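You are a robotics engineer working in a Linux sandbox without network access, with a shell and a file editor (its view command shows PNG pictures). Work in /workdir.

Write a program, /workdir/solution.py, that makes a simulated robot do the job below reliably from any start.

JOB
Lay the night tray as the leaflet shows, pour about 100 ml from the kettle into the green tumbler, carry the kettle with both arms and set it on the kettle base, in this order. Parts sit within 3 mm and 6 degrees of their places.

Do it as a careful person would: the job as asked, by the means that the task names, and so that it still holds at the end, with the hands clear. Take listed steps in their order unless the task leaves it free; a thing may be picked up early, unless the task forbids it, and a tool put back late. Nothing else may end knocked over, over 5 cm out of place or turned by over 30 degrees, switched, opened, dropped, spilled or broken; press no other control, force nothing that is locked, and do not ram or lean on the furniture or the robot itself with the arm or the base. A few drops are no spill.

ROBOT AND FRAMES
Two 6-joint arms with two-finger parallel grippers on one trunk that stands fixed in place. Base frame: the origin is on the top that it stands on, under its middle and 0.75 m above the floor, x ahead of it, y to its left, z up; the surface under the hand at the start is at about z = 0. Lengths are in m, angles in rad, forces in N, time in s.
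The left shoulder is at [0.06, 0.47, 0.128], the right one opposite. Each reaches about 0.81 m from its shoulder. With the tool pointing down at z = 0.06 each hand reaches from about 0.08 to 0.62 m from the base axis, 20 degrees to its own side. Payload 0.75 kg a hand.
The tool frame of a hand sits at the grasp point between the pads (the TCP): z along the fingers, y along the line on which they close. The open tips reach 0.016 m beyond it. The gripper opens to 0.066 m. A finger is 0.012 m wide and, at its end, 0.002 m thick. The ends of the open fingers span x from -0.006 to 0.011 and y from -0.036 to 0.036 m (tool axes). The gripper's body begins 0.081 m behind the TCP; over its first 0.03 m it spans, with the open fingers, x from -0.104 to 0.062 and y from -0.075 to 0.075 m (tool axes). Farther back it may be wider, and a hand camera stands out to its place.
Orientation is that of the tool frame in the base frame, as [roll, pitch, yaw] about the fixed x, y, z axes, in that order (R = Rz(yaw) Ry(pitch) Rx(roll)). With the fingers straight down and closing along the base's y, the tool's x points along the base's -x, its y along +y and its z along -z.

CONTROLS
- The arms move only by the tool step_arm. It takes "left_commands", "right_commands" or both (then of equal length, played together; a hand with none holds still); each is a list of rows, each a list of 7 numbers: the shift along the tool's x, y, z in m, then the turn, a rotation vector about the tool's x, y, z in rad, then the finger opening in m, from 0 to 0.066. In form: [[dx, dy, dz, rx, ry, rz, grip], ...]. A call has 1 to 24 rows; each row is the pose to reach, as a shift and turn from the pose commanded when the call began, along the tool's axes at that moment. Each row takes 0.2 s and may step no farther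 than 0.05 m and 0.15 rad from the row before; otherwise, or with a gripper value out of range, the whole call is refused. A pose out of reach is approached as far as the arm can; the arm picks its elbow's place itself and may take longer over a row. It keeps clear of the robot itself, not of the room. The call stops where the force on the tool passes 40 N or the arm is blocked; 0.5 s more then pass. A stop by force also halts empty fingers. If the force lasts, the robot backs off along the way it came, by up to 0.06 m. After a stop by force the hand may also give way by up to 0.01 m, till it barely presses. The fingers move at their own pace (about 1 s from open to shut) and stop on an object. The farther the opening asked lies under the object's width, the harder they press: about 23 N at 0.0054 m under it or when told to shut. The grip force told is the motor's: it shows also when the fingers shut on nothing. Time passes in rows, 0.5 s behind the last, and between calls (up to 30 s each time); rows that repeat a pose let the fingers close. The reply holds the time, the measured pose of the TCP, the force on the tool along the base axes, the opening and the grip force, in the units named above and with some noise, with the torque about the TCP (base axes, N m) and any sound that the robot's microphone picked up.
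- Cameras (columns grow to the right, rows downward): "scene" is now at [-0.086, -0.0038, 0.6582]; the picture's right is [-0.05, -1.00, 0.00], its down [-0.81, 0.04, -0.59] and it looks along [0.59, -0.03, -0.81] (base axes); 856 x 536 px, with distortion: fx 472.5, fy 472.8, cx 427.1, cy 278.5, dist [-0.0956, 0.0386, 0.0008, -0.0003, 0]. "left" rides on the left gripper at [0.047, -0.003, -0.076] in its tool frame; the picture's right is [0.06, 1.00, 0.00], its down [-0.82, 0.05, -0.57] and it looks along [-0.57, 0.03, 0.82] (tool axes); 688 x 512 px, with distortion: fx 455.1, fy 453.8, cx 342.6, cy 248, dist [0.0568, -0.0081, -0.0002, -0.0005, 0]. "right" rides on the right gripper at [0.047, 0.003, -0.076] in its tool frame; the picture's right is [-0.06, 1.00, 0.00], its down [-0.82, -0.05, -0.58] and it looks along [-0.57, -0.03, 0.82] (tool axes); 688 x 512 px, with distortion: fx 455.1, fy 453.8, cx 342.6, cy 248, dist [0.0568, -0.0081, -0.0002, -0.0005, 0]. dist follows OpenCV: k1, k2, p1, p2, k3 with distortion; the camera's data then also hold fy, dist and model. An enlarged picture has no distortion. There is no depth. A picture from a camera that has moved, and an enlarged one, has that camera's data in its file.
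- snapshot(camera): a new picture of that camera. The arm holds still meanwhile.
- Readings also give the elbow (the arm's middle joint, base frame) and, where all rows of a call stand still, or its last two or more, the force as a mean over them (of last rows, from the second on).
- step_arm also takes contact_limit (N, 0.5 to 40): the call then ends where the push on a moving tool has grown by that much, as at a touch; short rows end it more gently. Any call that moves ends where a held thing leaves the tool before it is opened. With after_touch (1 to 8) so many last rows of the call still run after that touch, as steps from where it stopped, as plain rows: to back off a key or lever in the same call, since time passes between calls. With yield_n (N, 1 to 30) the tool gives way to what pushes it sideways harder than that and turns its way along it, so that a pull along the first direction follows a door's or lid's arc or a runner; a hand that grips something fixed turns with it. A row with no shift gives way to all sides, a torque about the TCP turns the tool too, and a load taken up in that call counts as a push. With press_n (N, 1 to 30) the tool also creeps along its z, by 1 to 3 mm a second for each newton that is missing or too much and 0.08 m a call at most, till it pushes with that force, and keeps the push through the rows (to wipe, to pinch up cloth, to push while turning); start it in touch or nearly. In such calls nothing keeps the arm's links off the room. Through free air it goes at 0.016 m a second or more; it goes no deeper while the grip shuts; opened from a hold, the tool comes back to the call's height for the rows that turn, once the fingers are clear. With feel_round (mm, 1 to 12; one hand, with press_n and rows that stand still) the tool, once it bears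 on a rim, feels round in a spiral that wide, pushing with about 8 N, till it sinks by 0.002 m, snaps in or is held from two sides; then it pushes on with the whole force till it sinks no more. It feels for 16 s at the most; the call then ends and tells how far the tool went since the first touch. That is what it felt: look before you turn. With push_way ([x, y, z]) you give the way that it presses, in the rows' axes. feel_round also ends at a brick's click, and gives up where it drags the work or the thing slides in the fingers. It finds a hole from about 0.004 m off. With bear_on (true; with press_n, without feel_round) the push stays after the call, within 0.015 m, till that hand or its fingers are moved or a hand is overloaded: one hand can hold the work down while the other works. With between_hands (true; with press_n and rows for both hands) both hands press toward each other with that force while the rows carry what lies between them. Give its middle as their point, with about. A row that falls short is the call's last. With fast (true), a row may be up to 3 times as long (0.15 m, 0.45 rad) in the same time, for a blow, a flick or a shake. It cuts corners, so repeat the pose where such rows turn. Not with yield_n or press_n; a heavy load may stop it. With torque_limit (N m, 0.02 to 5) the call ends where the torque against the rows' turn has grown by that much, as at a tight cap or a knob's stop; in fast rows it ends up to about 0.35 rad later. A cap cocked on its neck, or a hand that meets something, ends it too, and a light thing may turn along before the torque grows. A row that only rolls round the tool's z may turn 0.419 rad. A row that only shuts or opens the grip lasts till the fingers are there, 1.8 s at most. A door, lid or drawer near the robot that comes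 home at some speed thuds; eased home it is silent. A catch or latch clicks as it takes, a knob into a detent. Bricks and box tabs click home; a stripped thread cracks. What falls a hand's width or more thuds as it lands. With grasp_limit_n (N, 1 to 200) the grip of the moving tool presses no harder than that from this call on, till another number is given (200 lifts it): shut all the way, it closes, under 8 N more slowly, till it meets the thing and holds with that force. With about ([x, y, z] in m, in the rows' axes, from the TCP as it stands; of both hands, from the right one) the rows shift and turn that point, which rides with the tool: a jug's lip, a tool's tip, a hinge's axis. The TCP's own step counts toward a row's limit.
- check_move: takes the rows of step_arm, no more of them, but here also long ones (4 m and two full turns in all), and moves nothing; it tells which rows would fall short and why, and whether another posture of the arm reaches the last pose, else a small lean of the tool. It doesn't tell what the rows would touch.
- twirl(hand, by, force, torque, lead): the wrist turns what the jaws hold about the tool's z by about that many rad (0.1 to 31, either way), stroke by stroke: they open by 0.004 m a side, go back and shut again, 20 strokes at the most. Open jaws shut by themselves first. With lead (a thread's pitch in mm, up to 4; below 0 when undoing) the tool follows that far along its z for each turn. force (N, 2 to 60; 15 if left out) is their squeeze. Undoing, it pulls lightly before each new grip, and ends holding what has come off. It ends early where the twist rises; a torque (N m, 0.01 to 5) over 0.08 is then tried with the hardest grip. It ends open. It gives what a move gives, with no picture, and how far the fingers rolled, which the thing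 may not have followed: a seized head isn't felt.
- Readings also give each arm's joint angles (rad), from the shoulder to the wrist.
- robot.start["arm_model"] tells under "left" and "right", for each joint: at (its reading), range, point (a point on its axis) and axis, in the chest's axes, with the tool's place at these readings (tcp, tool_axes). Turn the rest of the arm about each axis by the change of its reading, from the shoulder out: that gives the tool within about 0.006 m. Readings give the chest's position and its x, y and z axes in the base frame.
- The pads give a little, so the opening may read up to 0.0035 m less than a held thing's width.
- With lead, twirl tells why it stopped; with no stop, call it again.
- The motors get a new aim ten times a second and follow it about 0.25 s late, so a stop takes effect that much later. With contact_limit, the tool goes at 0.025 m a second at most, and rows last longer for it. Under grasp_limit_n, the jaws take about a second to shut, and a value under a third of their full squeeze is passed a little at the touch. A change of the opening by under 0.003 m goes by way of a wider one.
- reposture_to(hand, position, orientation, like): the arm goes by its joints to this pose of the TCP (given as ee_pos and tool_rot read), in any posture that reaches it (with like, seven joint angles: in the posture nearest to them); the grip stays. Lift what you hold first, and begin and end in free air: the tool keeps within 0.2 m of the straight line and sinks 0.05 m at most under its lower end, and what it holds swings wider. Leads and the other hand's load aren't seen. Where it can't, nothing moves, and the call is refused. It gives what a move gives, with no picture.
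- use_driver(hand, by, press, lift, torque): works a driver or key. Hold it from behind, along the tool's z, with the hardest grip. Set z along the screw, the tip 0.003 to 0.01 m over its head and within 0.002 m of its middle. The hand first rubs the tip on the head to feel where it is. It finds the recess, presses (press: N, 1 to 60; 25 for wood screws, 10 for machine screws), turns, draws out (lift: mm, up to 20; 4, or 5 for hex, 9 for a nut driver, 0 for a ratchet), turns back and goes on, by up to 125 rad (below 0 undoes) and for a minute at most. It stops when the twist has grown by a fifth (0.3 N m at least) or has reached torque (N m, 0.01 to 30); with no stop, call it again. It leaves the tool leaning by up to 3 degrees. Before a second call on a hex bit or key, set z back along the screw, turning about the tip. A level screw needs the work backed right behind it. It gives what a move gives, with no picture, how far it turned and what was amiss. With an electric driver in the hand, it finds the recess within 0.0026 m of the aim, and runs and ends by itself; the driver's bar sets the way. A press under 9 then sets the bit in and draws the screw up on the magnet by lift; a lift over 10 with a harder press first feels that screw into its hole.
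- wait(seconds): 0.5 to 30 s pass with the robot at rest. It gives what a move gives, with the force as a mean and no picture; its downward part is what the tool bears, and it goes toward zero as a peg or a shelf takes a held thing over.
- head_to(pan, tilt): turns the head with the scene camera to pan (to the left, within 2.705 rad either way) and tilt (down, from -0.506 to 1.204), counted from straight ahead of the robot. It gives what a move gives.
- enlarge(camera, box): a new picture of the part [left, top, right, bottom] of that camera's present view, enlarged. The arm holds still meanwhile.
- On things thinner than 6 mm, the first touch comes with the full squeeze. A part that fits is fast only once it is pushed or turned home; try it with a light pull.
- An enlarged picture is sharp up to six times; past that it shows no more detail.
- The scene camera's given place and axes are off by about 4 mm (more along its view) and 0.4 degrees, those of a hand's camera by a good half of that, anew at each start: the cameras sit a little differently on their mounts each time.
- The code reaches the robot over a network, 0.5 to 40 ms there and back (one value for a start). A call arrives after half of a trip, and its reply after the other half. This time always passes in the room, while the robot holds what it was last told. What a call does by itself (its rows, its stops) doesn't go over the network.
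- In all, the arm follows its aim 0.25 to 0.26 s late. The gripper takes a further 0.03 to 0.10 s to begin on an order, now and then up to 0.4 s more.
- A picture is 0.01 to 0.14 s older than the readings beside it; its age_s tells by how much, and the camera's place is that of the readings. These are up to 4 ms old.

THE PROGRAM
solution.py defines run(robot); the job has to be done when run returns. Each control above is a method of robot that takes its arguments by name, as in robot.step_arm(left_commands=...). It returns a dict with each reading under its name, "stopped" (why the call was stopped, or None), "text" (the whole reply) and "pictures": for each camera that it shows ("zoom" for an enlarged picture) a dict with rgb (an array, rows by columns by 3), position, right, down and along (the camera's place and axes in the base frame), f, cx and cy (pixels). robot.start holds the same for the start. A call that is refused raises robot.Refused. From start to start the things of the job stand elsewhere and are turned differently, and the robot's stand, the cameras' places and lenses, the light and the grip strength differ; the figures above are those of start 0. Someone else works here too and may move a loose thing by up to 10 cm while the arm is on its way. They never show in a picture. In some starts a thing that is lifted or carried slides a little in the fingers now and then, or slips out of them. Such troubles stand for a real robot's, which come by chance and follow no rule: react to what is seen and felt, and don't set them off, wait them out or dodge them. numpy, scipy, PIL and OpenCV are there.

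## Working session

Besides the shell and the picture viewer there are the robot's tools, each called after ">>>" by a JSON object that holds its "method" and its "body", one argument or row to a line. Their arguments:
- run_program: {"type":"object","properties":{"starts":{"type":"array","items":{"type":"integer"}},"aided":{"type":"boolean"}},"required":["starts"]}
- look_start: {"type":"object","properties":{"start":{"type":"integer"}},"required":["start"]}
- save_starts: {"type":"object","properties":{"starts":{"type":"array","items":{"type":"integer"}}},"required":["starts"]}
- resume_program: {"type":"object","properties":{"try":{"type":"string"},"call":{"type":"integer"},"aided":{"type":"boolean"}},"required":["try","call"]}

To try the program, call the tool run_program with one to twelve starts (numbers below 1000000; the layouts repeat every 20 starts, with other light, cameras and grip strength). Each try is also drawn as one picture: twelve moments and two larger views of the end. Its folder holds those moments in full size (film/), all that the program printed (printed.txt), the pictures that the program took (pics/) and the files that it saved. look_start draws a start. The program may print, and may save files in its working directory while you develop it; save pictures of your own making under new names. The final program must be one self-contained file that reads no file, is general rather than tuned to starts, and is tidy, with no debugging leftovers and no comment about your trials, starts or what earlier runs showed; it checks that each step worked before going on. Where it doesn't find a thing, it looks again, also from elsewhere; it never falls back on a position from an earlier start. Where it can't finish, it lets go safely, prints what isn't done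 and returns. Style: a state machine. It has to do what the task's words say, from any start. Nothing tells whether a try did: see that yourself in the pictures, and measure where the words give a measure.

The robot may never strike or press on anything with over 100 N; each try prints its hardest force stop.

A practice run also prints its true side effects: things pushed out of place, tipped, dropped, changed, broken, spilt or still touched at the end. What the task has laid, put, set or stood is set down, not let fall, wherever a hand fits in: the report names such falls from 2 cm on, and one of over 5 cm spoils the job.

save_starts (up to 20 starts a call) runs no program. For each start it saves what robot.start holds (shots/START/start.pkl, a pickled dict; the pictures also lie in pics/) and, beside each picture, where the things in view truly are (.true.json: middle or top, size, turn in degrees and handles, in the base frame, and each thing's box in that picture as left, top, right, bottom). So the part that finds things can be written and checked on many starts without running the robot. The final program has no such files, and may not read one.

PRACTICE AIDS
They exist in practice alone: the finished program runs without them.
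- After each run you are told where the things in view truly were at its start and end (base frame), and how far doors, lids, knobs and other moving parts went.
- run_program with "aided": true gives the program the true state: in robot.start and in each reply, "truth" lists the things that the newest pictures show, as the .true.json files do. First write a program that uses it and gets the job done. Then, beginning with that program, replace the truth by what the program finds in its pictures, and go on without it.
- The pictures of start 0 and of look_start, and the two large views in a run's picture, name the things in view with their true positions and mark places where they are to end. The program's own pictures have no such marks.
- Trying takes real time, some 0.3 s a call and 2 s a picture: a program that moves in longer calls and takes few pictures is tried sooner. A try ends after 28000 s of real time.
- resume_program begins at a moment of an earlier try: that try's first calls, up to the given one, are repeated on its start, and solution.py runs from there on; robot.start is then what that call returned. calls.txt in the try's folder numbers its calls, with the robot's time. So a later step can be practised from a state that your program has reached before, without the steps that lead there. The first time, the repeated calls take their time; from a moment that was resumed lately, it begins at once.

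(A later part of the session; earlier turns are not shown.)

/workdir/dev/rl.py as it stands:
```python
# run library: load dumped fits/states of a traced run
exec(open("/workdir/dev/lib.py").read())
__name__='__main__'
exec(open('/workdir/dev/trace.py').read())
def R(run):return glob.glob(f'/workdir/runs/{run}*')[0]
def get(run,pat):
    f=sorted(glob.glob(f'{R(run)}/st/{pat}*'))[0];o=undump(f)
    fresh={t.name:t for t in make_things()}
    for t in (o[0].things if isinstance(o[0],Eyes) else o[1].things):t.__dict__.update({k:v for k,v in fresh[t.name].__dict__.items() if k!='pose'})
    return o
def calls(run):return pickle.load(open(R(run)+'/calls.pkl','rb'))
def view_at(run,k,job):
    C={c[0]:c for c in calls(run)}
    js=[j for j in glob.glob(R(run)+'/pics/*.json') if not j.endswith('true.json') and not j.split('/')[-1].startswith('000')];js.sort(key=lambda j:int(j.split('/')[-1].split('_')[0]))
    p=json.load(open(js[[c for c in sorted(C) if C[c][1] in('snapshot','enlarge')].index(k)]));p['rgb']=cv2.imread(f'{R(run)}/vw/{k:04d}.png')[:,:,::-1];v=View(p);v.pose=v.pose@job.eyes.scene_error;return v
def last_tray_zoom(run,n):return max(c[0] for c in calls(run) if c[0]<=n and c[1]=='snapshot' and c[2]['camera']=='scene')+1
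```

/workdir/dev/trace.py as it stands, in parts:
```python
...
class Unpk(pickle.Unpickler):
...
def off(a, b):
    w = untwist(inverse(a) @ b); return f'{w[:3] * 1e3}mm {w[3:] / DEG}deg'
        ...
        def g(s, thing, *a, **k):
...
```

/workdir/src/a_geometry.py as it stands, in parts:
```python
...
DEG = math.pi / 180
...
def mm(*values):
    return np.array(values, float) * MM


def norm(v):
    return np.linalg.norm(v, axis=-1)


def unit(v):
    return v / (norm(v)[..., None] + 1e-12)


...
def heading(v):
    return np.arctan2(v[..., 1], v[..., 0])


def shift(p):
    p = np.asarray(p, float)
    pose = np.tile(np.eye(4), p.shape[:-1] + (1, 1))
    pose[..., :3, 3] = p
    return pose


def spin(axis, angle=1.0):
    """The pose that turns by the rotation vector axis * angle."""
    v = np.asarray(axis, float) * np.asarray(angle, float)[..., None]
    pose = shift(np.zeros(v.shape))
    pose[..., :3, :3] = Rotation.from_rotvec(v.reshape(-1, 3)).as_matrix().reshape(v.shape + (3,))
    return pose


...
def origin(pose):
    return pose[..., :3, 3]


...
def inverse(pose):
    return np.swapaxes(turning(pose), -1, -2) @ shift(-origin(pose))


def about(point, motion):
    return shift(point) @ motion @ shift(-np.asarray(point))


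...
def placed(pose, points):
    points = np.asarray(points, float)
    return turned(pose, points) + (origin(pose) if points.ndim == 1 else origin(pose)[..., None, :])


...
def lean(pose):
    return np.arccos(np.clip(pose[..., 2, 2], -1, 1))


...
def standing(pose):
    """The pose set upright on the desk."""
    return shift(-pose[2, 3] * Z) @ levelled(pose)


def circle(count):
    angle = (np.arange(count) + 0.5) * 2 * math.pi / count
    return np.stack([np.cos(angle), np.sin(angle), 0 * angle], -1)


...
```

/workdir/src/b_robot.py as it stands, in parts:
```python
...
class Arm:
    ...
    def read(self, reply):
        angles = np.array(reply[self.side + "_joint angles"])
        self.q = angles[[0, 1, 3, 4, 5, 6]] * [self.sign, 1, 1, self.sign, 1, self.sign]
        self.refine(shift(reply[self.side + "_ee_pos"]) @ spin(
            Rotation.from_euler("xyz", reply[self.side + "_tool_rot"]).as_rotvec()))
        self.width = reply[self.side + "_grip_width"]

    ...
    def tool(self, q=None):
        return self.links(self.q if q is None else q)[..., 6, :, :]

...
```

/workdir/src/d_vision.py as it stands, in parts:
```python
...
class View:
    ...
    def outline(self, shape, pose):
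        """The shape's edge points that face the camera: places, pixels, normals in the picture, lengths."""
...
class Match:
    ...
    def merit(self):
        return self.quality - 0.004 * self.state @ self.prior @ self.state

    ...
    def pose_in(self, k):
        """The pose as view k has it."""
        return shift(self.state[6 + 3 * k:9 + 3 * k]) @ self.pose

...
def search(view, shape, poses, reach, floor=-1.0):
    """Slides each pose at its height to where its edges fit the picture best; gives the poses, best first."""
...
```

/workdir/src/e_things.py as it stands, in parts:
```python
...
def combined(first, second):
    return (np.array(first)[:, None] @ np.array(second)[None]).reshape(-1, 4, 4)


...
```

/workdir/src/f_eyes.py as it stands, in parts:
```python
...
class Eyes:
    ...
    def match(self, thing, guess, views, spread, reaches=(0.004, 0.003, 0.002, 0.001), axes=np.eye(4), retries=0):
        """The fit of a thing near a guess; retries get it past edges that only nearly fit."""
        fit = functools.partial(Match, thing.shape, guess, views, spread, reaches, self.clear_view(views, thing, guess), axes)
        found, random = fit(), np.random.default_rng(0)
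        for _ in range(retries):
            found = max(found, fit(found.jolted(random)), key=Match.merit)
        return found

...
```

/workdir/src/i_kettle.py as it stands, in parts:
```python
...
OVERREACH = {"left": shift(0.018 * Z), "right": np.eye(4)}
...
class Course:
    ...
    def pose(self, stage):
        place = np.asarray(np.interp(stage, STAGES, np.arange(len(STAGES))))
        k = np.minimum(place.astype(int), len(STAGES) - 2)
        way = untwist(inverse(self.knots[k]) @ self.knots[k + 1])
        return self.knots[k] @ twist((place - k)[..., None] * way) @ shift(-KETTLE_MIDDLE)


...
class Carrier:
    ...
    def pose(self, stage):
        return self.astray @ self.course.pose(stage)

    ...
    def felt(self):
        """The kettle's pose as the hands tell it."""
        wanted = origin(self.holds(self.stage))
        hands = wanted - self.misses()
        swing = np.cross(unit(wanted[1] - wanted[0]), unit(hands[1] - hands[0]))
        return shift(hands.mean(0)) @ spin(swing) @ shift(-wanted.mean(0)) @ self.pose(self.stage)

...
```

View /workdir/v/a.png

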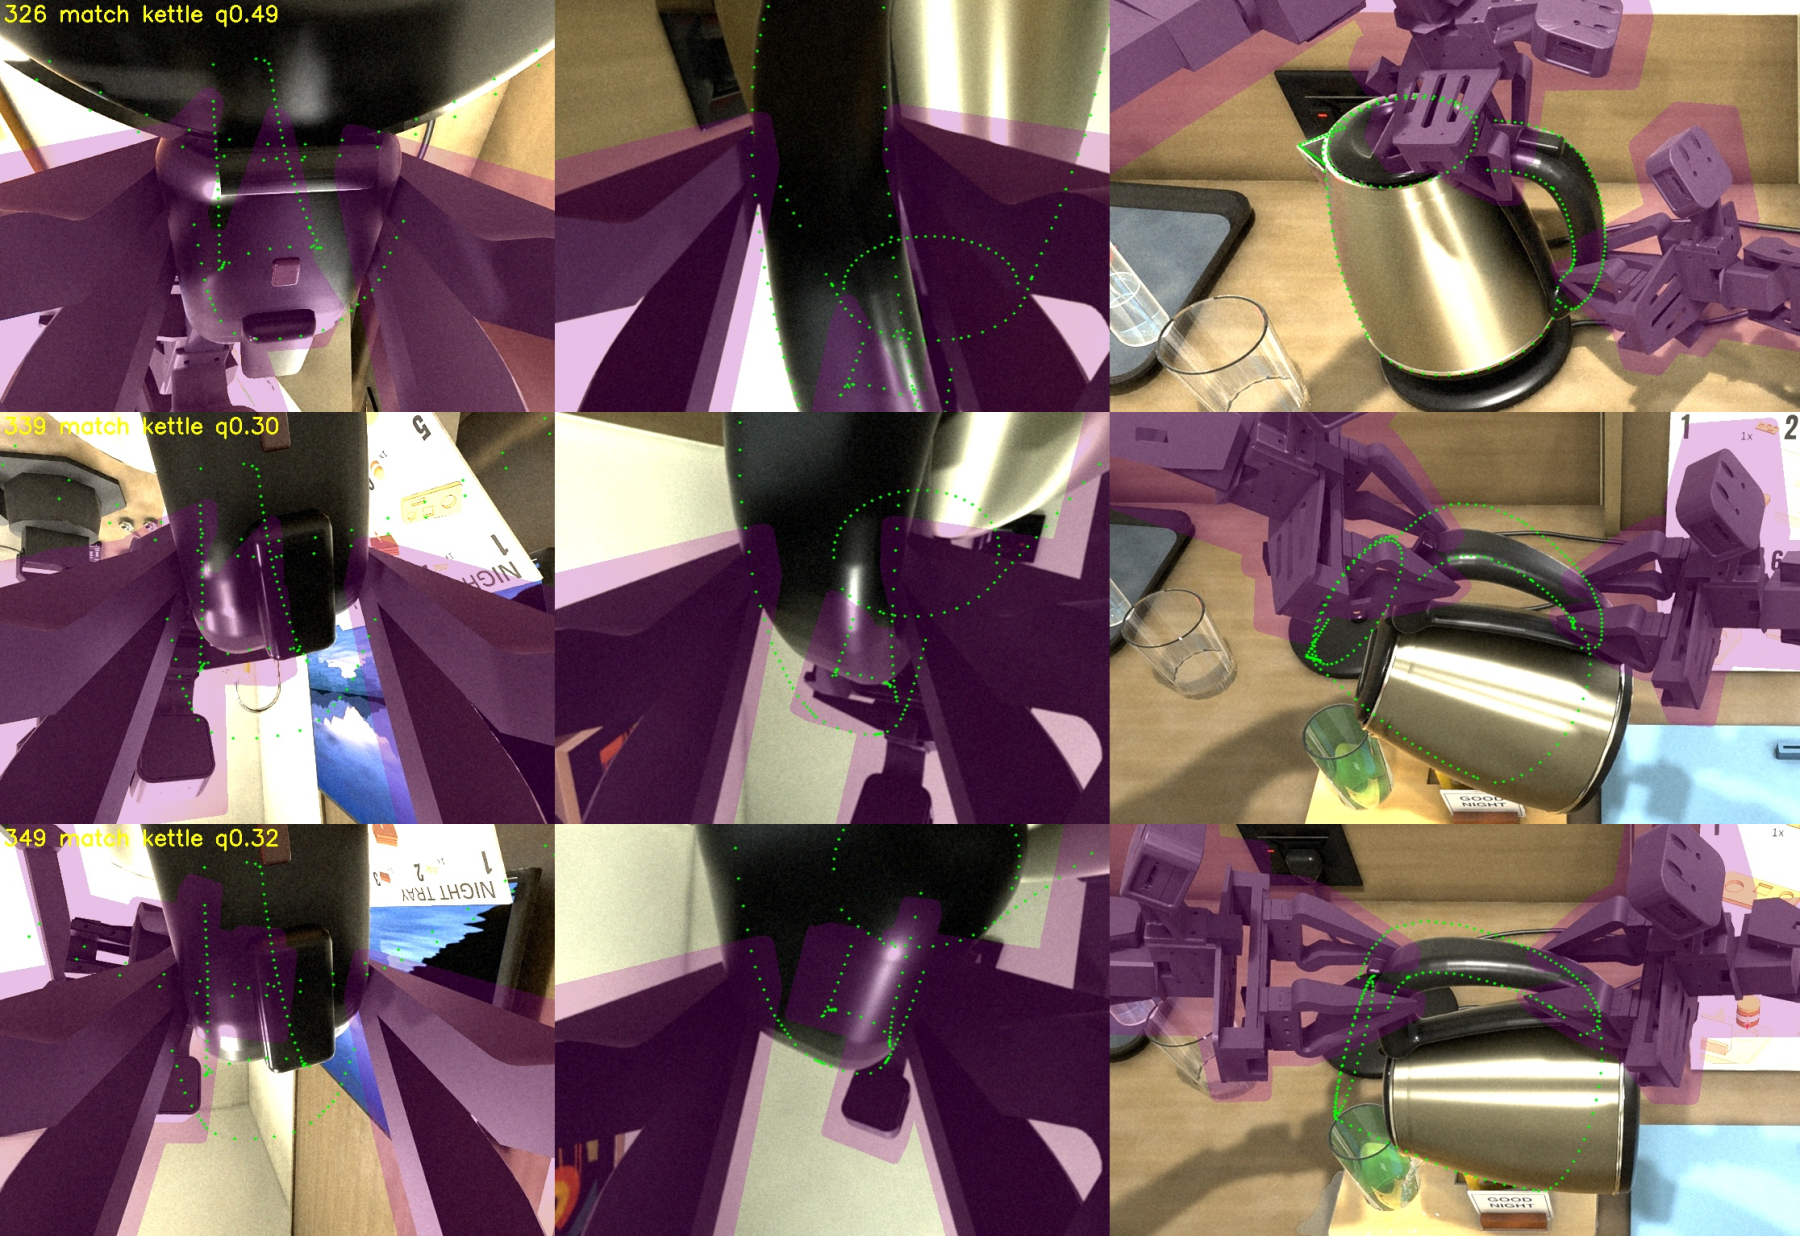

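```bash
cd /workdir; cat > /tmp/j2.py <<'E'
import re,glob,sys,numpy as np
for f in sorted(glob.glob('runs/01[3-9]_*/trace.txt')):
    out=[];g=[];cnt=0
    for l in open(f):
        m=re.search(r'^ *(\d+) +match_held (.*) q([\d.]+).*seen\d+ \[(.*)\]mm \[(.*)\]deg',l)
        if m:
            v=np.array(m.group(4).split(),float); a=np.array(m.group(5).split(),float)
            if np.linalg.norm(v)>2.8: out.append(f"{m.group(1)}:{m.group(2).split()[-1]} {np.linalg.norm(v):.0f}mm/{np.linalg.norm(a):.0f}")
        m=re.search(r"grip \(0.0,\) \['([\d.]+) ([\d.]+)N', '([\d.]+) ([\d.]+)N'",l)
        if m: g.append((m.group(2),m.group(4)))
    print(f.split('/')[1], g[:1], out)
E
python /tmp/j2.py; grep -n "TROUBLE\|^ *[0-9]* [A-Z_]* " runs/018_start77/trace.txt | cut -c1-120 | head -60
```

```text
013_start49 [] ['130:card 16mm/15', '138:card 14mm/18', '144:card 23mm/20', '147:card 18mm/15', '150:card 55mm/58']
014_start41 [] ['91:holder 5mm/5', '130:card 32mm/44', '139:card 39mm/40']
014_start42 [] []
014_start49 [] ['133:card 17mm/15', '141:card 19mm/33', '146:card 10mm/8', '150:card 16mm/21', '154:card 16mm/21', '158:card 15mm/18']
014_start57 [] ['156:card 18mm/15', '159:card 19mm/16', '162:card 18mm/15', '165:card 19mm/15', '182:card 24mm/20', '195:card 20mm/15', '210:card 19mm/15', '221:card 20mm/15', '330:tin 9mm/7', '334:tin 7mm/8']
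015_start40 [] []
015_start43 [] ['148:tin 6mm/2']
015_start45 [('27.7', '28.3')] ['170:jar 3mm/2', '216:tumbler 3mm/2']
015_start48 [] ['140:card 3mm/2', '260:tumbler 17mm/9']
015_start49 [] ['84:holder 7mm/6', '175:card 5mm/0', '179:card 9mm/0']
015_start52 [] ['84:holder 3mm/2', '121:card 3mm/0']
016_start60 [('33.1', '32.9')] ['171:jar 3mm/2']
016_start61 [('24.6', '33.2')] ['243:tumbler 3mm/3']
016_start62 [('22.1', '21.8')] ['261:tumbler 3mm/2']
016_start63 [('33.4', '33.7')] ['174:jar 3mm/3']
016_start64 [('24.1', '24.8')] ['142:tin 5mm/0', '173:tin 4mm/2']
016_start67 [('30.9', '30.6')] ['109:card 5mm/0', '113:card 7mm/0', '204:tumbler 5mm/3']
016_start68 [('32.7', '32.7')] ['281:tumbler 5mm/6']
016_start73 [] ['169:jar 4mm/4', '200:tumbler 58mm/42']
016_start74 [('32.9', '32.8')] []
016_start76 [('33.4', '33.1')] []
016_start77 [('32.4', '32.6')] ['121:holder 13mm/19', '179:tin 5mm/4', '283:tumbler 24mm/1', '288:tumbler 3mm/0']
016_start79 [('33.2', '33.3')] ['240:jar 5mm/9', '251:jar 5mm/1']
018_start77 [('33.0', '33.1')] []
019_start77 [('32.5', '33.1')] []
1: 325 BRING_KETTLE tumbler clock0 real0 cpu2
2: 327    carry 4.4 felt3.1 t525.8 miss [ 2.  2.  2.  3. -1.  4.] off [ 2.  5.  5.  3. -1.  7.] w [39.5, 32.5] F [ 7. -1
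3: 328    carry 8.9 felt7.7 t527.9 miss [-1.  1.  1.  0. -1.  2.] off [ 1.  5.  5.  3. -2.  9.] w [39.5, 32.5] F [ 8. -2
4: 329    STOP stopped in row 10 (left hand): the held thing left the tool; the commanded pose is now the measured one
5: 329    TROUBLE stopped in row 10 (left hand): the held thing left the tool; the commanded pose is now the measured on
6: 329 RECOVER tumbler clock531 real28 cpu2
7: 330 FREE_HAND tumbler clock532 real32 cpu2
8: 333    grip (0.066,) ['65.5 0.1N']
9: 336    match kettle q0.45 w0.00 seen1433 [ 87.5 -57.9  10. ]mm [ -1.5 -22.8   8.6]deg
10: 336    match kettle q0.39 w0.00 seen1512 [ 82.4 -73.4  13.6]mm [ -6.8 -20.2   4.7]deg
11: 336    match kettle q0.34 w0.00 seen1696 [140.4  -8.  -11.9]mm [ -5.6 -44.  -20.9]deg
12: 336    match kettle q0.41 w0.00 seen1389 [ 84.8 -56.5   7.6]mm [  0.2 -20.8  12.6]deg
13: 336    match kettle q0.34 w0.00 seen1630 [143.   -9.7  -8.4]mm [  0.7 -46.5 -28.9]deg
14: 336    match kettle q0.42 w0.00 seen1514 [ 83.8 -53.2   4. ]mm [ -2.1 -24.2  12.8]deg
15: 336    match kettle q0.43 w0.00 seen1483 [ 95.1 -59.3   4.3]mm [ -4.  -25.1   7.2]deg
16: 336    match kettle q0.38 w0.00 seen1381 [ 83.3 -78.1  15.6]mm [ -5.7 -18.9   9.8]deg
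17: 336    match kettle q0.33 w0.00 seen1498 [ 99.4 -68.8  -6. ]mm [-10.2 -28.6   9.5]deg
18: 336    match kettle q0.33 w0.00 seen1521 [150.8 -28.6 -11.4]mm [-12.3 -49.  -24.7]deg
19: 336 REACH_KETTLE tumbler clock537 real53 cpu4
20: 340    match kettle q0.45 w0.00 seen1419 [ 0.7  0.9 -0.1]mm [-0.1 -0.2 -1.2]deg
21: 343    settle 3 calls [-0.9  3.6  9.4] [-0.5 -0.5  0.2]
22: 344    settle 1 calls [-0.3  4.4  9.1] [-0.3 -0.2 -0.1]
23: 344 GRASP_KETTLE tumbler clock547 real93 cpu4
24: 346    grip (0.0,) ['41.6 33.0N', '31.2 33.1N']
25: 349    match kettle q0.48 w0.00 seen1245 [-0.9 -1.3 -1. ]mm [-1.   0.4 -0.3]deg
26: 350    carry 14.0 felt23.9 t551.0 miss [-2. -5. -2.  0. -1. -6.] off [-1. -2. -1.  0. -0. -2.] w [41.6, 31.7] F [-5.
27: 351    carry 14.0 felt24.0 t551.8 miss [-3. -4. -1. -1.  0. -5.] off [-2. -4. -1. -0. -0. -4.] w [41.6, 31.7] F [-6.
28: 352    carry 14.0 felt23.6 t552.5 miss [-3. -3. -0. -1.  1. -4.] off [-3. -5. -1. -1. -0. -6.] w [41.6, 31.7] F [-4.
29: 353    carry 14.0 felt23.1 t553.3 miss [-2. -2.  1.  0.  1. -2.] off [-4. -6. -1. -1.  0. -7.] w [41.6, 31.7] F [  2
30: 354    carry 14.0 felt22.6 t554.0 miss [-1. -2. -0.  1. -0. -2.] off [-5. -7. -1. -0. -0. -8.] w [41.6, 31.7] F [  3
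31: 355    carry 14.0 felt16.4 t555.0 miss [ 2.  1. -5.  2. -2. -3.] off [-4. -6. -3.  0. -1. -9.] w [41.6, 31.7] F [ -6
32: 356    carry 14.0 felt12.8 t555.7 miss [ 1.  2. -1.  2. -0.  1.] off [-3. -5. -4.  1. -1. -9.] w [41.6, 31.7] F [ -6
33: 359    match kettle q0.45 w0.00 seen1296 [-0.3 -1.4 -3.5]mm [0.1 0.4 2.7]deg
34: 359 BRING_KETTLE tumbler clock556 real140 cpu5
35: 361    STOP stopped in row 3 (left hand): the held thing left the tool; the commanded pose is now the measured one
36: 361    TROUBLE stopped in row 3 (left hand): the held thing left the tool; the commanded pose is now the measured on
37: 361 RECOVER tumbler clock558 real148 cpu5
38: 362 FREE_HAND tumbler clock559 real151 cpu5
39: 365    grip (0.066,) ['65.5 0.1N']
40: 368    match kettle q0.37 w0.00 seen1543 [ 23.  -13.5 -39.8]mm [ -8.1 -15.2   3. ]deg
41: 368    match kettle q0.39 w0.00 seen1538 [ 13.3 -24.2 -23.1]mm [-6.1 -6.1 -2. ]deg
42: 368    match kettle q0.42 w0.00 seen1443 [ 25.7 -12.5 -34.4]mm [ -3.6 -12.2  -0.9]deg
43: 368    match kettle q0.45 w0.00 seen1344 [ 21.3 -14.1 -25.2]mm [-1.  -9.6 -1.7]deg
44: 368    match kettle q0.38 w0.00 seen1461 [ 13.5 -19.4 -26.1]mm [-3.3 -7.4  3. ]deg
45: 368    match kettle q0.36 w0.00 seen1527 [ 51.1  -8.4 -52.9]mm [-17.5 -27.5 -15. ]deg
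46: 368    match kettle q0.37 w0.00 seen1581 [ 27.8 -21.5 -48. ]mm [-11.5 -21.5  -8.7]deg
47: 368    match kettle q0.38 w0.00 seen1566 [ 12.2  -4.3 -32.6]mm [ -1.3 -10.8   5.9]deg
48: 368    match kettle q0.35 w0.00 seen1572 [ 22.4 -20.7 -33.7]mm [-9.3 -9.5 -9.3]deg
49: 368    match kettle q0.32 w0.00 seen1717 [ 71.1  43.  -64. ]mm [ -6.5 -34.6 -35.9]deg
50: 368 REACH_KETTLE tumbler clock563 real172 cpu7
51: 372    match kettle q0.44 w0.00 seen1366 [ 2.3  1.7 -0.1]mm [-0.2 -0.6 -0.9]deg
52: 375    settle 3 calls [0.8 1.9 6.1] [-0.7 -0.2 -0.2]
53: 376    settle 1 calls [-0.1  1.5  6.8] [-0.5  0.1 -0.4]
54: 376 GRASP_KETTLE tumbler clock573 real214 cpu7
55: 378    grip (0.0,) ['0.0 23.8N', '31.2 33.1N']
56: 381    match kettle q0.48 w0.00 seen1265 [-4.  -1.   0.5]mm [-1.2  0.8  0.3]deg
57: 381    TROUBLE a hand has missed the kettle's handle
58: 381 RECOVER tumbler clock576 real229 cpu8
59: 382 FREE_HAND tumbler clock578 real234 cpu8
60: 385    grip (0.066,) ['66.0 0.0N']
```

```bash
cd /workdir; cat > dev/k8.py <<'E'
# wide search for a slid kettle on stored pictures
exec(open('/workdir/dev/rl.py').read())
import time
run=sys.argv[1]; C={c[0]:c for c in calls(run)}
for n in sys.argv[2:]:
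    eyes,thing,a,k=get(run,'f'+n.zfill(4)+'_match_kettle'); felt,views=a[0],a[1]
    tr=[(o['centre'],o['yaw'],o['tilt']) for o in views[-1].truth or [] if o['name']=='kettle']
    arms=eyes.rig.arms; t=time.time()
    hands=[origin(x.tool()@inverse(OVERREACH[x.side])) for x in arms]
    guesses=np.concatenate([about(h,spin(x.tool()[:3,1],np.arange(-40,41,4)*DEG))@felt for h,x in zip(hands,arms)])
    gs=search(views[-1],thing.shape,guesses,0.012)[:6]
    fits=[eyes.match(thing,g,views,(0.006,0.05),(0.01,0.006,0.004,0.003,0.002)) for g in [felt]+gs]
    print(n,tr,f'{time.time()-t:.1f}s',[f'{f.quality:.2f}/{lean(f.pose)/DEG:.0f}' for f in fits])
    b=max(fits,key=lambda f:f.quality); print('   ',placed(inverse(b.pose),np.array(hands))*1e3, heading(b.pose[:3,0])/DEG)
E
python dev/k8.py 019_start77 326 339 349 362 371 378 384 396
```

```text
326 [([0.482, 0.257, 0.133], -94.0, 1)] 0.4s ['0.49/2', '0.49/1', '0.49/1', '0.50/1', '0.50/1', '0.50/1', '0.50/1']
    [[ 64.2  11.7 184.3]
 [108.   12.6  76.9]] -96.93824627881061
339 [([0.262, 0.078, 0.203], -65.0, 61)] 0.3s ['0.30/40', '0.49/58', '0.54/66', '0.49/67', '0.48/57', '0.42/66', '0.38/71']
    [[109.8 -11.  195.6]
 [103.9   6.9  74.4]] -64.56612445242239
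349 [([0.261, 0.088, 0.208], -18.0, 86)] 0.3s ['0.32/60', '0.31/77', '0.49/73', '0.33/83', '0.48/79', '0.28/84', '0.37/75']
    [[ 85.3   5.4 210.4]
 [111.7   0.9  89.6]] -66.47892101671717
362 [([0.368, 0.167, 0.178], -79.0, 43)] 0.3s ['0.32/22', '0.52/40', '0.48/42', '0.46/46', '0.54/40', '0.43/51', '0.37/52']
    [[ 91.1  12.8 200.2]
 [102.8  15.4  79.9]] -85.72021498805722
371 [([0.424, 0.22, 0.139], -72.0, 44)] 0.2s ['0.30/19', '0.42/35', '0.44/36', '0.46/41', '0.34/41', '0.33/45', '0.33/30']
    [[120.1   9.  193.5]
 [120.3  13.6  92.4]] -87.01377598265536
378 [([0.414, 0.217, 0.134], -61.0, 46)] 0.3s ['0.29/13', '0.44/40', '0.49/45', '0.35/32', '0.36/45', '0.37/51', '0.37/41']
    [[131.4   8.1 170. ]
 [114.9  19.   87.3]] -80.36685641189842
384 [([0.426, 0.242, 0.123], -62.0, 26)] 0.3s ['0.37/4', '0.36/29', '0.33/32', '0.33/20', '0.35/26', '0.34/32', '0.32/30']
    [[ 90.4  -2.1 163.9]
 [111.   -2.4  81.1]] -95.16126496234338
396 [([0.431, 0.242, 0.121], -58.0, 23)] 0.2s ['0.28/1', '0.34/30', '0.34/23', '0.38/36', '0.32/24', '0.32/33', '0.32/35']
    [[ 79.5   6.8 170.5]
 [ 39.6   4.8  94.8]] -114.23523593192449
```

```bash
cd /workdir; cat > dev/k8.py <<'E'
# wide search for a slid kettle on stored pictures
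exec(open('/workdir/dev/rl.py').read())
import time
run=sys.argv[1]; C={c[0]:c for c in calls(run)}; ims=[]
for n in sys.argv[2:]:
    eyes,thing,a,k=get(run,'f'+n.zfill(4)+'_match_kettle'); felt,views=a[0],a[1]
    tr=[(o['centre'],o['yaw'],o['tilt']) for o in views[-1].truth or [] if o['name']=='kettle']
    arms=eyes.rig.arms; t=time.time()
    hands=np.array([origin(x.tool()@inverse(OVERREACH[x.side])) for x in arms])
    rolls=about(hands[0],spin(unit(hands[1]-hands[0]),np.arange(-24,25,6)*DEG))
    guesses=combined(rolls,np.concatenate([about(h,spin(felt[:3,1],np.arange(-39,40,3)*DEG))@felt for h in hands]))
    gs=search(views[-1],thing.shape,guesses,0.006)[:8]
    fits=[eyes.match(thing,g,views,(0.006,0.05),(0.01,0.006,0.004,0.003,0.002)) for g in [felt]+gs]
    print(n,tr,f'{time.time()-t:.1f}s',[f'{f.quality:.2f}/{lean(f.pose)/DEG:.0f}' for f in fits], [f'{lean(g)/DEG:.0f}' for g in gs])
    b=max(fits,key=lambda f:f.merit()); print('   ',(placed(inverse(b.pose),np.array(hands))*1e3).ravel(), f'yaw{heading(b.pose[:3,0])/DEG:.0f} lean{lean(b.pose)/DEG:.0f}', placed(b.pose,mm(27,0,108-15))*1e3, 'felt',(placed(inverse(felt),hands)*1e3).ravel())
    row=[]
    for j,view in enumerate(views):
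        im=np.clip(view.rgb[:,:,::-1]*min(2.5,130/view.rgb.mean()),0,255).astype(np.uint8).copy(); im[view.hidden>0]=im[view.hidden>0]*0.75+np.uint8([40,0,40])
        for u in view.outline(thing.shape,b.pose_in(j))[1]:
            if abs(u).max()<1e4: cv2.circle(im,(int(u[0]*16),int(u[1]*16)),20,(0,255,0),-1,cv2.LINE_AA,4)
        row.append(im[:512])
    ims.append(np.hstack(row))
im=np.vstack(ims[:4]); cv2.imwrite('/workdir/v/a.png',cv2.resize(im,None,fx=.7,fy=.7,interpolation=cv2.INTER_AREA))
E
python dev/k8.py 019_start77 339 349 362 371 326 378 384 396
```

```text
339 [([0.262, 0.078, 0.203], -65.0, 61)] 0.9s ['0.30/40', '0.43/56', '0.50/57', '0.45/57', '0.50/55', '0.44/57', '0.39/58', '0.36/65', '0.34/66'] ['58', '58', '61', '55', '55', '58', '61', '64']
    [ 94.7   4.9 205.4 109.2   7.2  83.6] yaw-75 lean55 [256.8  70.8 204.4] felt [ 70.1  -2.5 192.9 115.7  -2.8  79. ]
349 [([0.261, 0.088, 0.208], -18.0, 86)] 0.9s ['0.32/60', '0.45/79', '0.40/80', '0.44/79', '0.33/85', '0.45/73', '0.30/84', '0.33/86', '0.33/78'] ['79', '82', '79', '85', '76', '85', '87', '82']
    [ 98.8  -2.9 208.3 113.   -2.4  85.4] yaw-48 lean79 [261.   81.9 207.3] felt [ 71.4  -0.7 194.5 117.2  -3.5  79.6]
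362 [([0.368, 0.167, 0.178], -79.0, 43)] 0.9s ['0.32/22', '0.42/37', '0.52/38', '0.46/40', '0.42/40', '0.48/38', '0.47/41', '0.53/38', '0.33/48'] ['38', '35', '38', '41', '35', '41', '32', '44']
    [ 96.    7.1 202.8 110.2   6.5  82.7] yaw-84 lean38 [360.8 159.8 177.4] felt [ 67.1   3.  197.9 117.4  -2.1  88. ]
371 [([0.424, 0.22, 0.139], -72.0, 44)] 0.9s ['0.30/19', '0.42/31', '0.40/31', '0.42/34', '0.41/30', '0.47/37', '0.37/31', '0.40/31', '0.38/28'] ['30', '33', '33', '30', '35', '30', '33', '28']
    [108.1  -1.1 196.4 112.7  -4.2  95.3] yaw-72 lean37 [420.3 214.5 122.5] felt [ 73.9   7.3 188.3 114.2  -1.8  95.9]
326 [([0.482, 0.257, 0.133], -94.0, 1)] 0.7s ['0.49/2', '0.46/1', '0.51/1', '0.51/1', '0.49/1', '0.50/1', '0.50/1', '0.52/2', '0.51/1'] ['2', '2', '2', '2', '5', '5', '4', '4']
    [ 70.5  -2.6 191.3 113.2  -2.8  83.5] yaw-92 lean2 [478.  258.1 120.2] felt [ 69.3   0.2 189.8 113.2   1.8  82.4]
378 [([0.414, 0.217, 0.134], -61.0, 46)] 0.6s ['0.29/13', '0.43/32', '0.44/32', '0.41/33', '0.42/35', '0.47/37', '0.40/37', '0.46/36', '0.38/37'] ['33', '30', '36', '31', '34', '39', '36', '37']
    [110.8  11.1 182.4 108.3   4.3  97.7] yaw-66 lean32 [412.1 214.4 120.8] felt [ 80.1   5.1 176.2 110.8  -0.3  97.1]
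384 [([0.426, 0.242, 0.123], -62.0, 26)] 0.5s ['0.37/4', '0.37/34', '0.32/28', '0.37/31', '0.44/17', '0.37/35', '0.35/32', '0.34/33', '0.38/32'] ['33', '28', '30', '17', '33', '30', '31', '33']
    [ 90.4  -2.1 163.9 111.   -2.4  81.1] yaw-95 lean4 [475.1 256.8 141.8] felt [ 87.5  -1.8 173.2 112.1  -4.3  91.6]
396 [([0.431, 0.242, 0.121], -58.0, 23)] 0.6s ['0.28/1', '0.30/31', '0.33/39', '0.31/34', '0.32/26', '0.30/22', '0.27/28', '0.29/27', '0.40/41'] ['31', '38', '34', '25', '26', '28', '25', '38']
    [ 88.2   7.2 160.6  43.1  13.1  88.1] yaw-98 lean41 [466.5 195.8 112.6] felt [ 91.5   3.  160.7 106.4   2.7  76.4]
```

View /workdir/v/a.png

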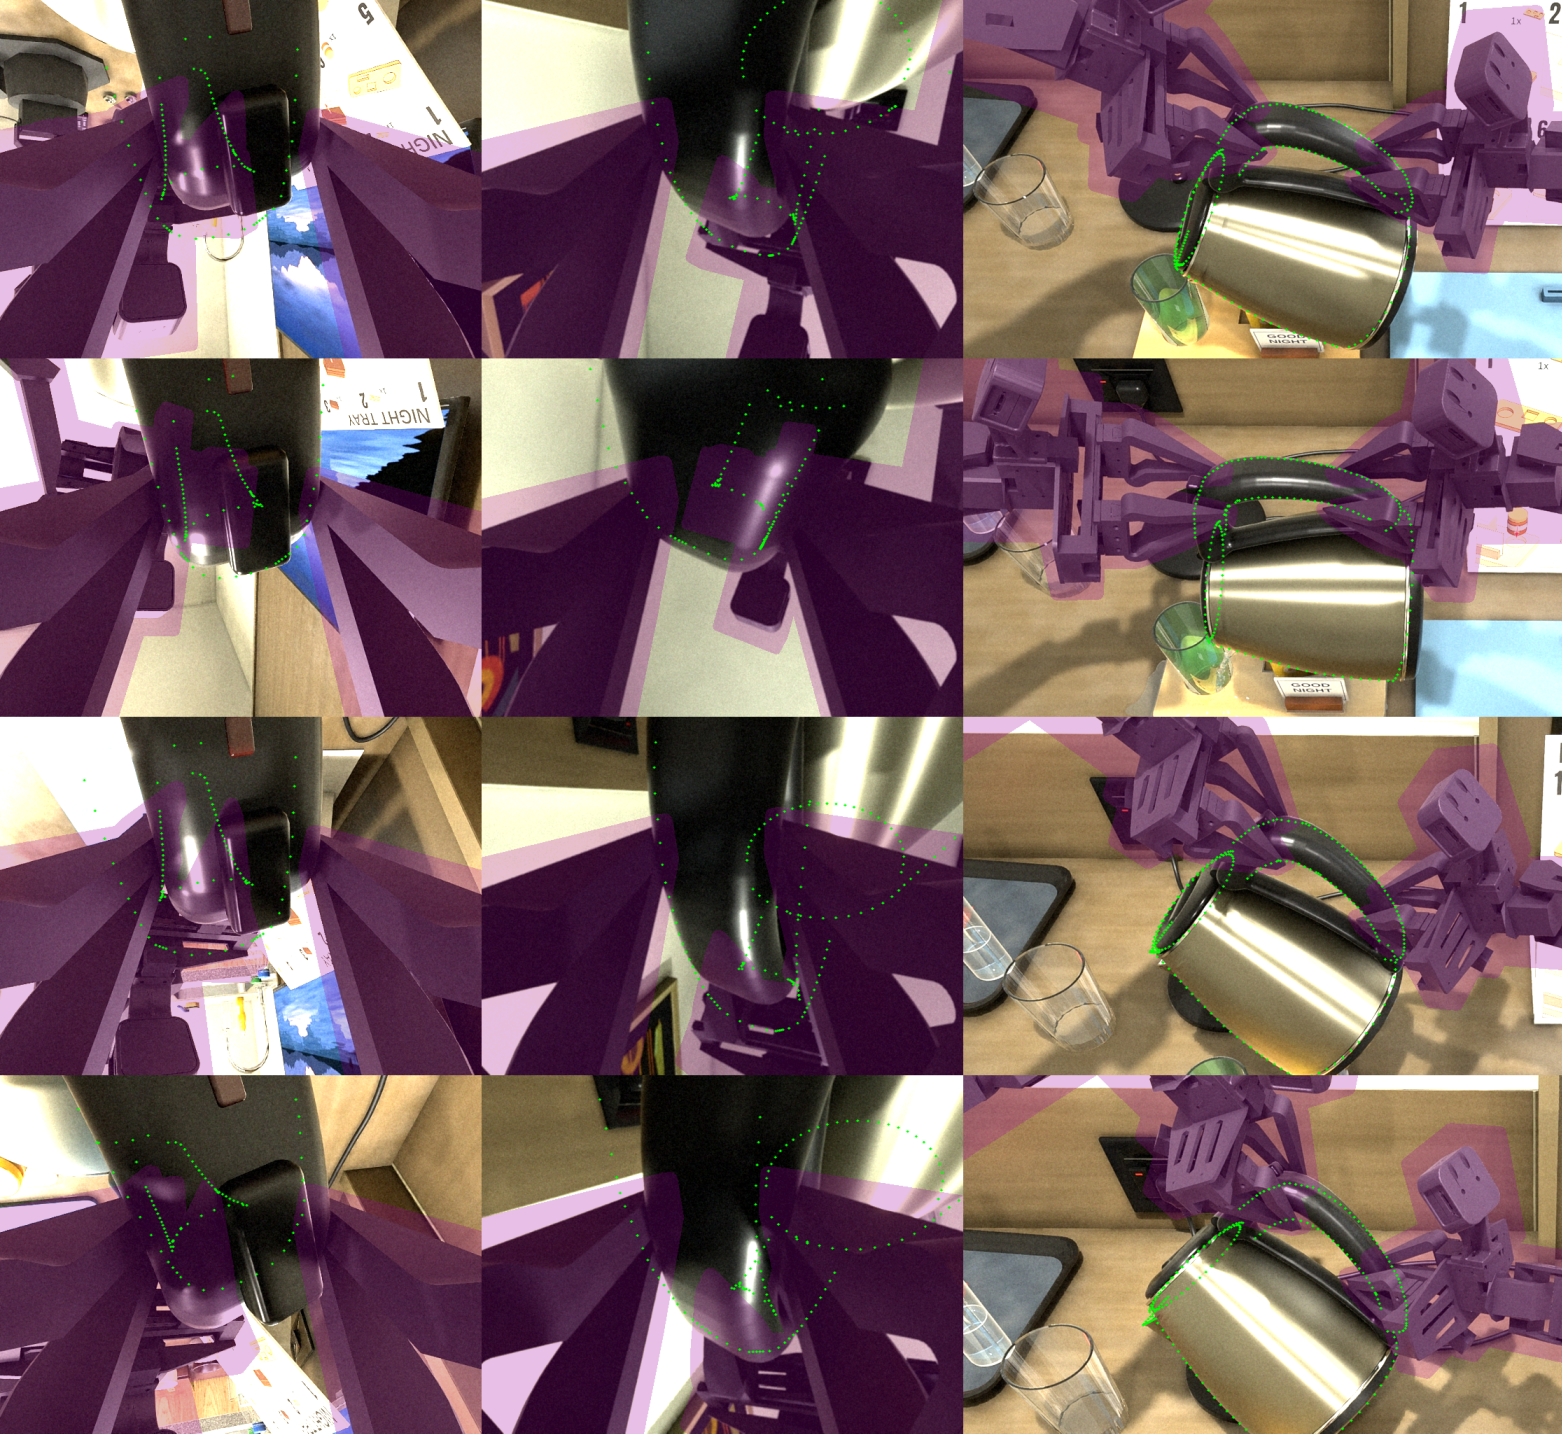

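```bash
cd /workdir; cat > dev/k9.py <<'E'
# true kettle pose from three logged points
exec(open('/workdir/dev/rl.py').read())
def pts(truth):
    d={o['name']:np.array(o['centre']) for o in truth or []}
    return np.array([d[k] for k in('kettle','kettle lid','kettle switch')]) if all(k in d for k in('kettle','kettle lid','kettle switch')) else None
def kab(a,b):
    r=Rotation.align_vectors(b-b.mean(0),a-a.mean(0))[0]; return shift(b.mean(0))@spin(r.as_rotvec())@shift(-a.mean(0))
def cases(run,ns=None):
    fs=sorted(glob.glob(R(run)+'/st/f*_match_kettle.pkl')); ref=None
    for f in fs:
        n=int(f.split('/')[-1][1:5])
        if ref is not None and ns and n not in ns: continue
        eyes,thing,a,k=get(run,'f%04d_match_kettle'%n); views=a[1]
        if len(views)<3: continue
        p=pts(views[-1].truth)
        if p is None: continue
        if ref is None:
            m=eyes.match(thing,*a,**k); ref=(standing(m.pose) if 0 else m.pose,p); continue
        yield n,eyes,thing,a[0],views,kab(ref[1],p)@ref[0]
def draw(thing,views,poses):
    row=[]
    for view,pose in zip(views,poses):
        im=np.clip(view.rgb[:,:,::-1]*min(2.5,130/view.rgb.mean()),0,255).astype(np.uint8).copy(); im[view.hidden>0]=im[view.hidden>0]*0.75+np.uint8([40,0,40])
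        for u in view.outline(thing.shape,pose)[1]:
            if abs(u).max()<1e4: cv2.circle(im,(int(u[0]*16),int(u[1]*16)),20,(0,255,0),-1,cv2.LINE_AA,4)
        row.append(im[:512])
    return np.hstack(row)
if sys.argv[0].endswith('k9.py'):
    ims=[]
    for n,eyes,thing,felt,views,true in cases(sys.argv[1],[int(x) for x in sys.argv[2:]]):
        hands=np.array([origin(x.tool()@inverse(OVERREACH[x.side])) for x in eyes.rig.arms])
        m=eyes.match(thing,true,views,(0.003,0.02),(0.004,0.003,0.002)); m2=eyes.match(thing,true,views,(0.006,0.05),(0.01,0.006,0.004,0.003,0.002))
        print(n,f'lean{lean(true)/DEG:.0f} hands',(placed(inverse(true),hands)*1e3).ravel(),'felt off',off(true,felt),f'| q{m.quality:.2f}',off(true,m.pose),f'| q{m2.quality:.2f}',off(true,m2.pose))
        ims.append(draw(thing,views,[m.pose_in(j) for j in range(3)]))
    im=np.vstack(ims[:3]); cv2.imwrite('/workdir/v/a.png',cv2.resize(im,None,fx=.8,fy=.8,interpolation=cv2.INTER_AREA))
E
python dev/k9.py 019_start77 326 339 349 362 371 378 384 396; python dev/k9.py 019_start77 339 349 362 >/dev/null
```

```text
326 lean0 hands [ 71.1   1.7 189.6 113.    1.3  81.5] felt off [-1.8 -2.4  1.3]mm [-1.1  1.1  0.2]deg | q0.46 [-2.2  1.6  0.4]mm [ 0.7  1.3 -0.4]deg | q0.47 [-0.3 -0.6 -1.7]mm [-0.8  0.6 -0.1]deg
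339 lean62 hands [111.4  -4.7 202.3 111.4   0.2  79.7] felt off [-23.2  25.8  50.3]mm [ 4.1 21.9 -8.5]deg | q0.49 [ 0.2 -7.7  0. ]mm [-3.  -0.5  0.1]deg | q0.52 [  6.3 -12.8  -1.9]mm [-4.5 -2.2 -1. ]deg
349 lean87 hands [113.1  -4.1 203.  111.1   0.6  79.4] felt off [-25.4  27.   52.1]mm [ 5.  22.7 -8.1]deg | q0.49 [-0.3 -3.4  1.5]mm [-1.2  0.4  0.3]deg | q0.47 [-0.7 -2.3  2.9]mm [-1.   1.9 -0.4]deg
362 lean44 hands [110.5  -4.6 201.6 113.4   0.8  80.8] felt off [-27.7  22.9  47.3]mm [ 6.4 23.2 -5.7]deg | q0.46 [-2.3  0.7  0.2]mm [0.4 1.4 0.2]deg | q0.51 [ 3.1 -1.5  1.8]mm [-0.3  0.5 -0.8]deg
371 lean44 hands [110.6  -2.2 183.9 106.6   5.9  83.1] felt off [-31.3  51.8  50. ]mm [ 12.4  25.5 -13.2]deg | q0.61 [ 1.9 -3.  -0.5]mm [-0.5  0.4 -0.9]deg | q0.61 [ 1.8 -2.9 -1.4]mm [-0.6  0.4 -1. ]deg
378 lean46 hands [117.2  -2.6 169.1 101.8  11.3  86.7] felt off [-29.5  76.   70.1]mm [ 15.1  32.4 -22. ]deg | q0.62 [-3.1 -1.6  0.7]mm [-0.6  1.3  0.2]deg | q0.66 [ 0.1 -5.3  0.1]mm [-1.8  0.5 -2.5]deg
384 lean27 hands [116.9  -2.3 167.2 102.2  14.9  84.9] felt off [-17.9  93.3  65.5]mm [ 14.8  28.7 -27.8]deg | q0.44 [-1.   0.5 -0.5]mm [-0.1  0.1  0.1]deg | q0.47 [-0.1 -5.1 -0.8]mm [-1.   0.   2.2]deg
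396 lean24 hands [115.1  -3.3 167.2 102.6  15.9  84.7] felt off [-1.7 90.9 59. ]mm [ 13.2  21.8 -33.9]deg | q0.40 [-1.5  1.2  0. ]mm [-0.   0.4  0.7]deg | q0.51 [-1.2  3.1  2.6]mm [2.1 0.1 1.1]deg
```

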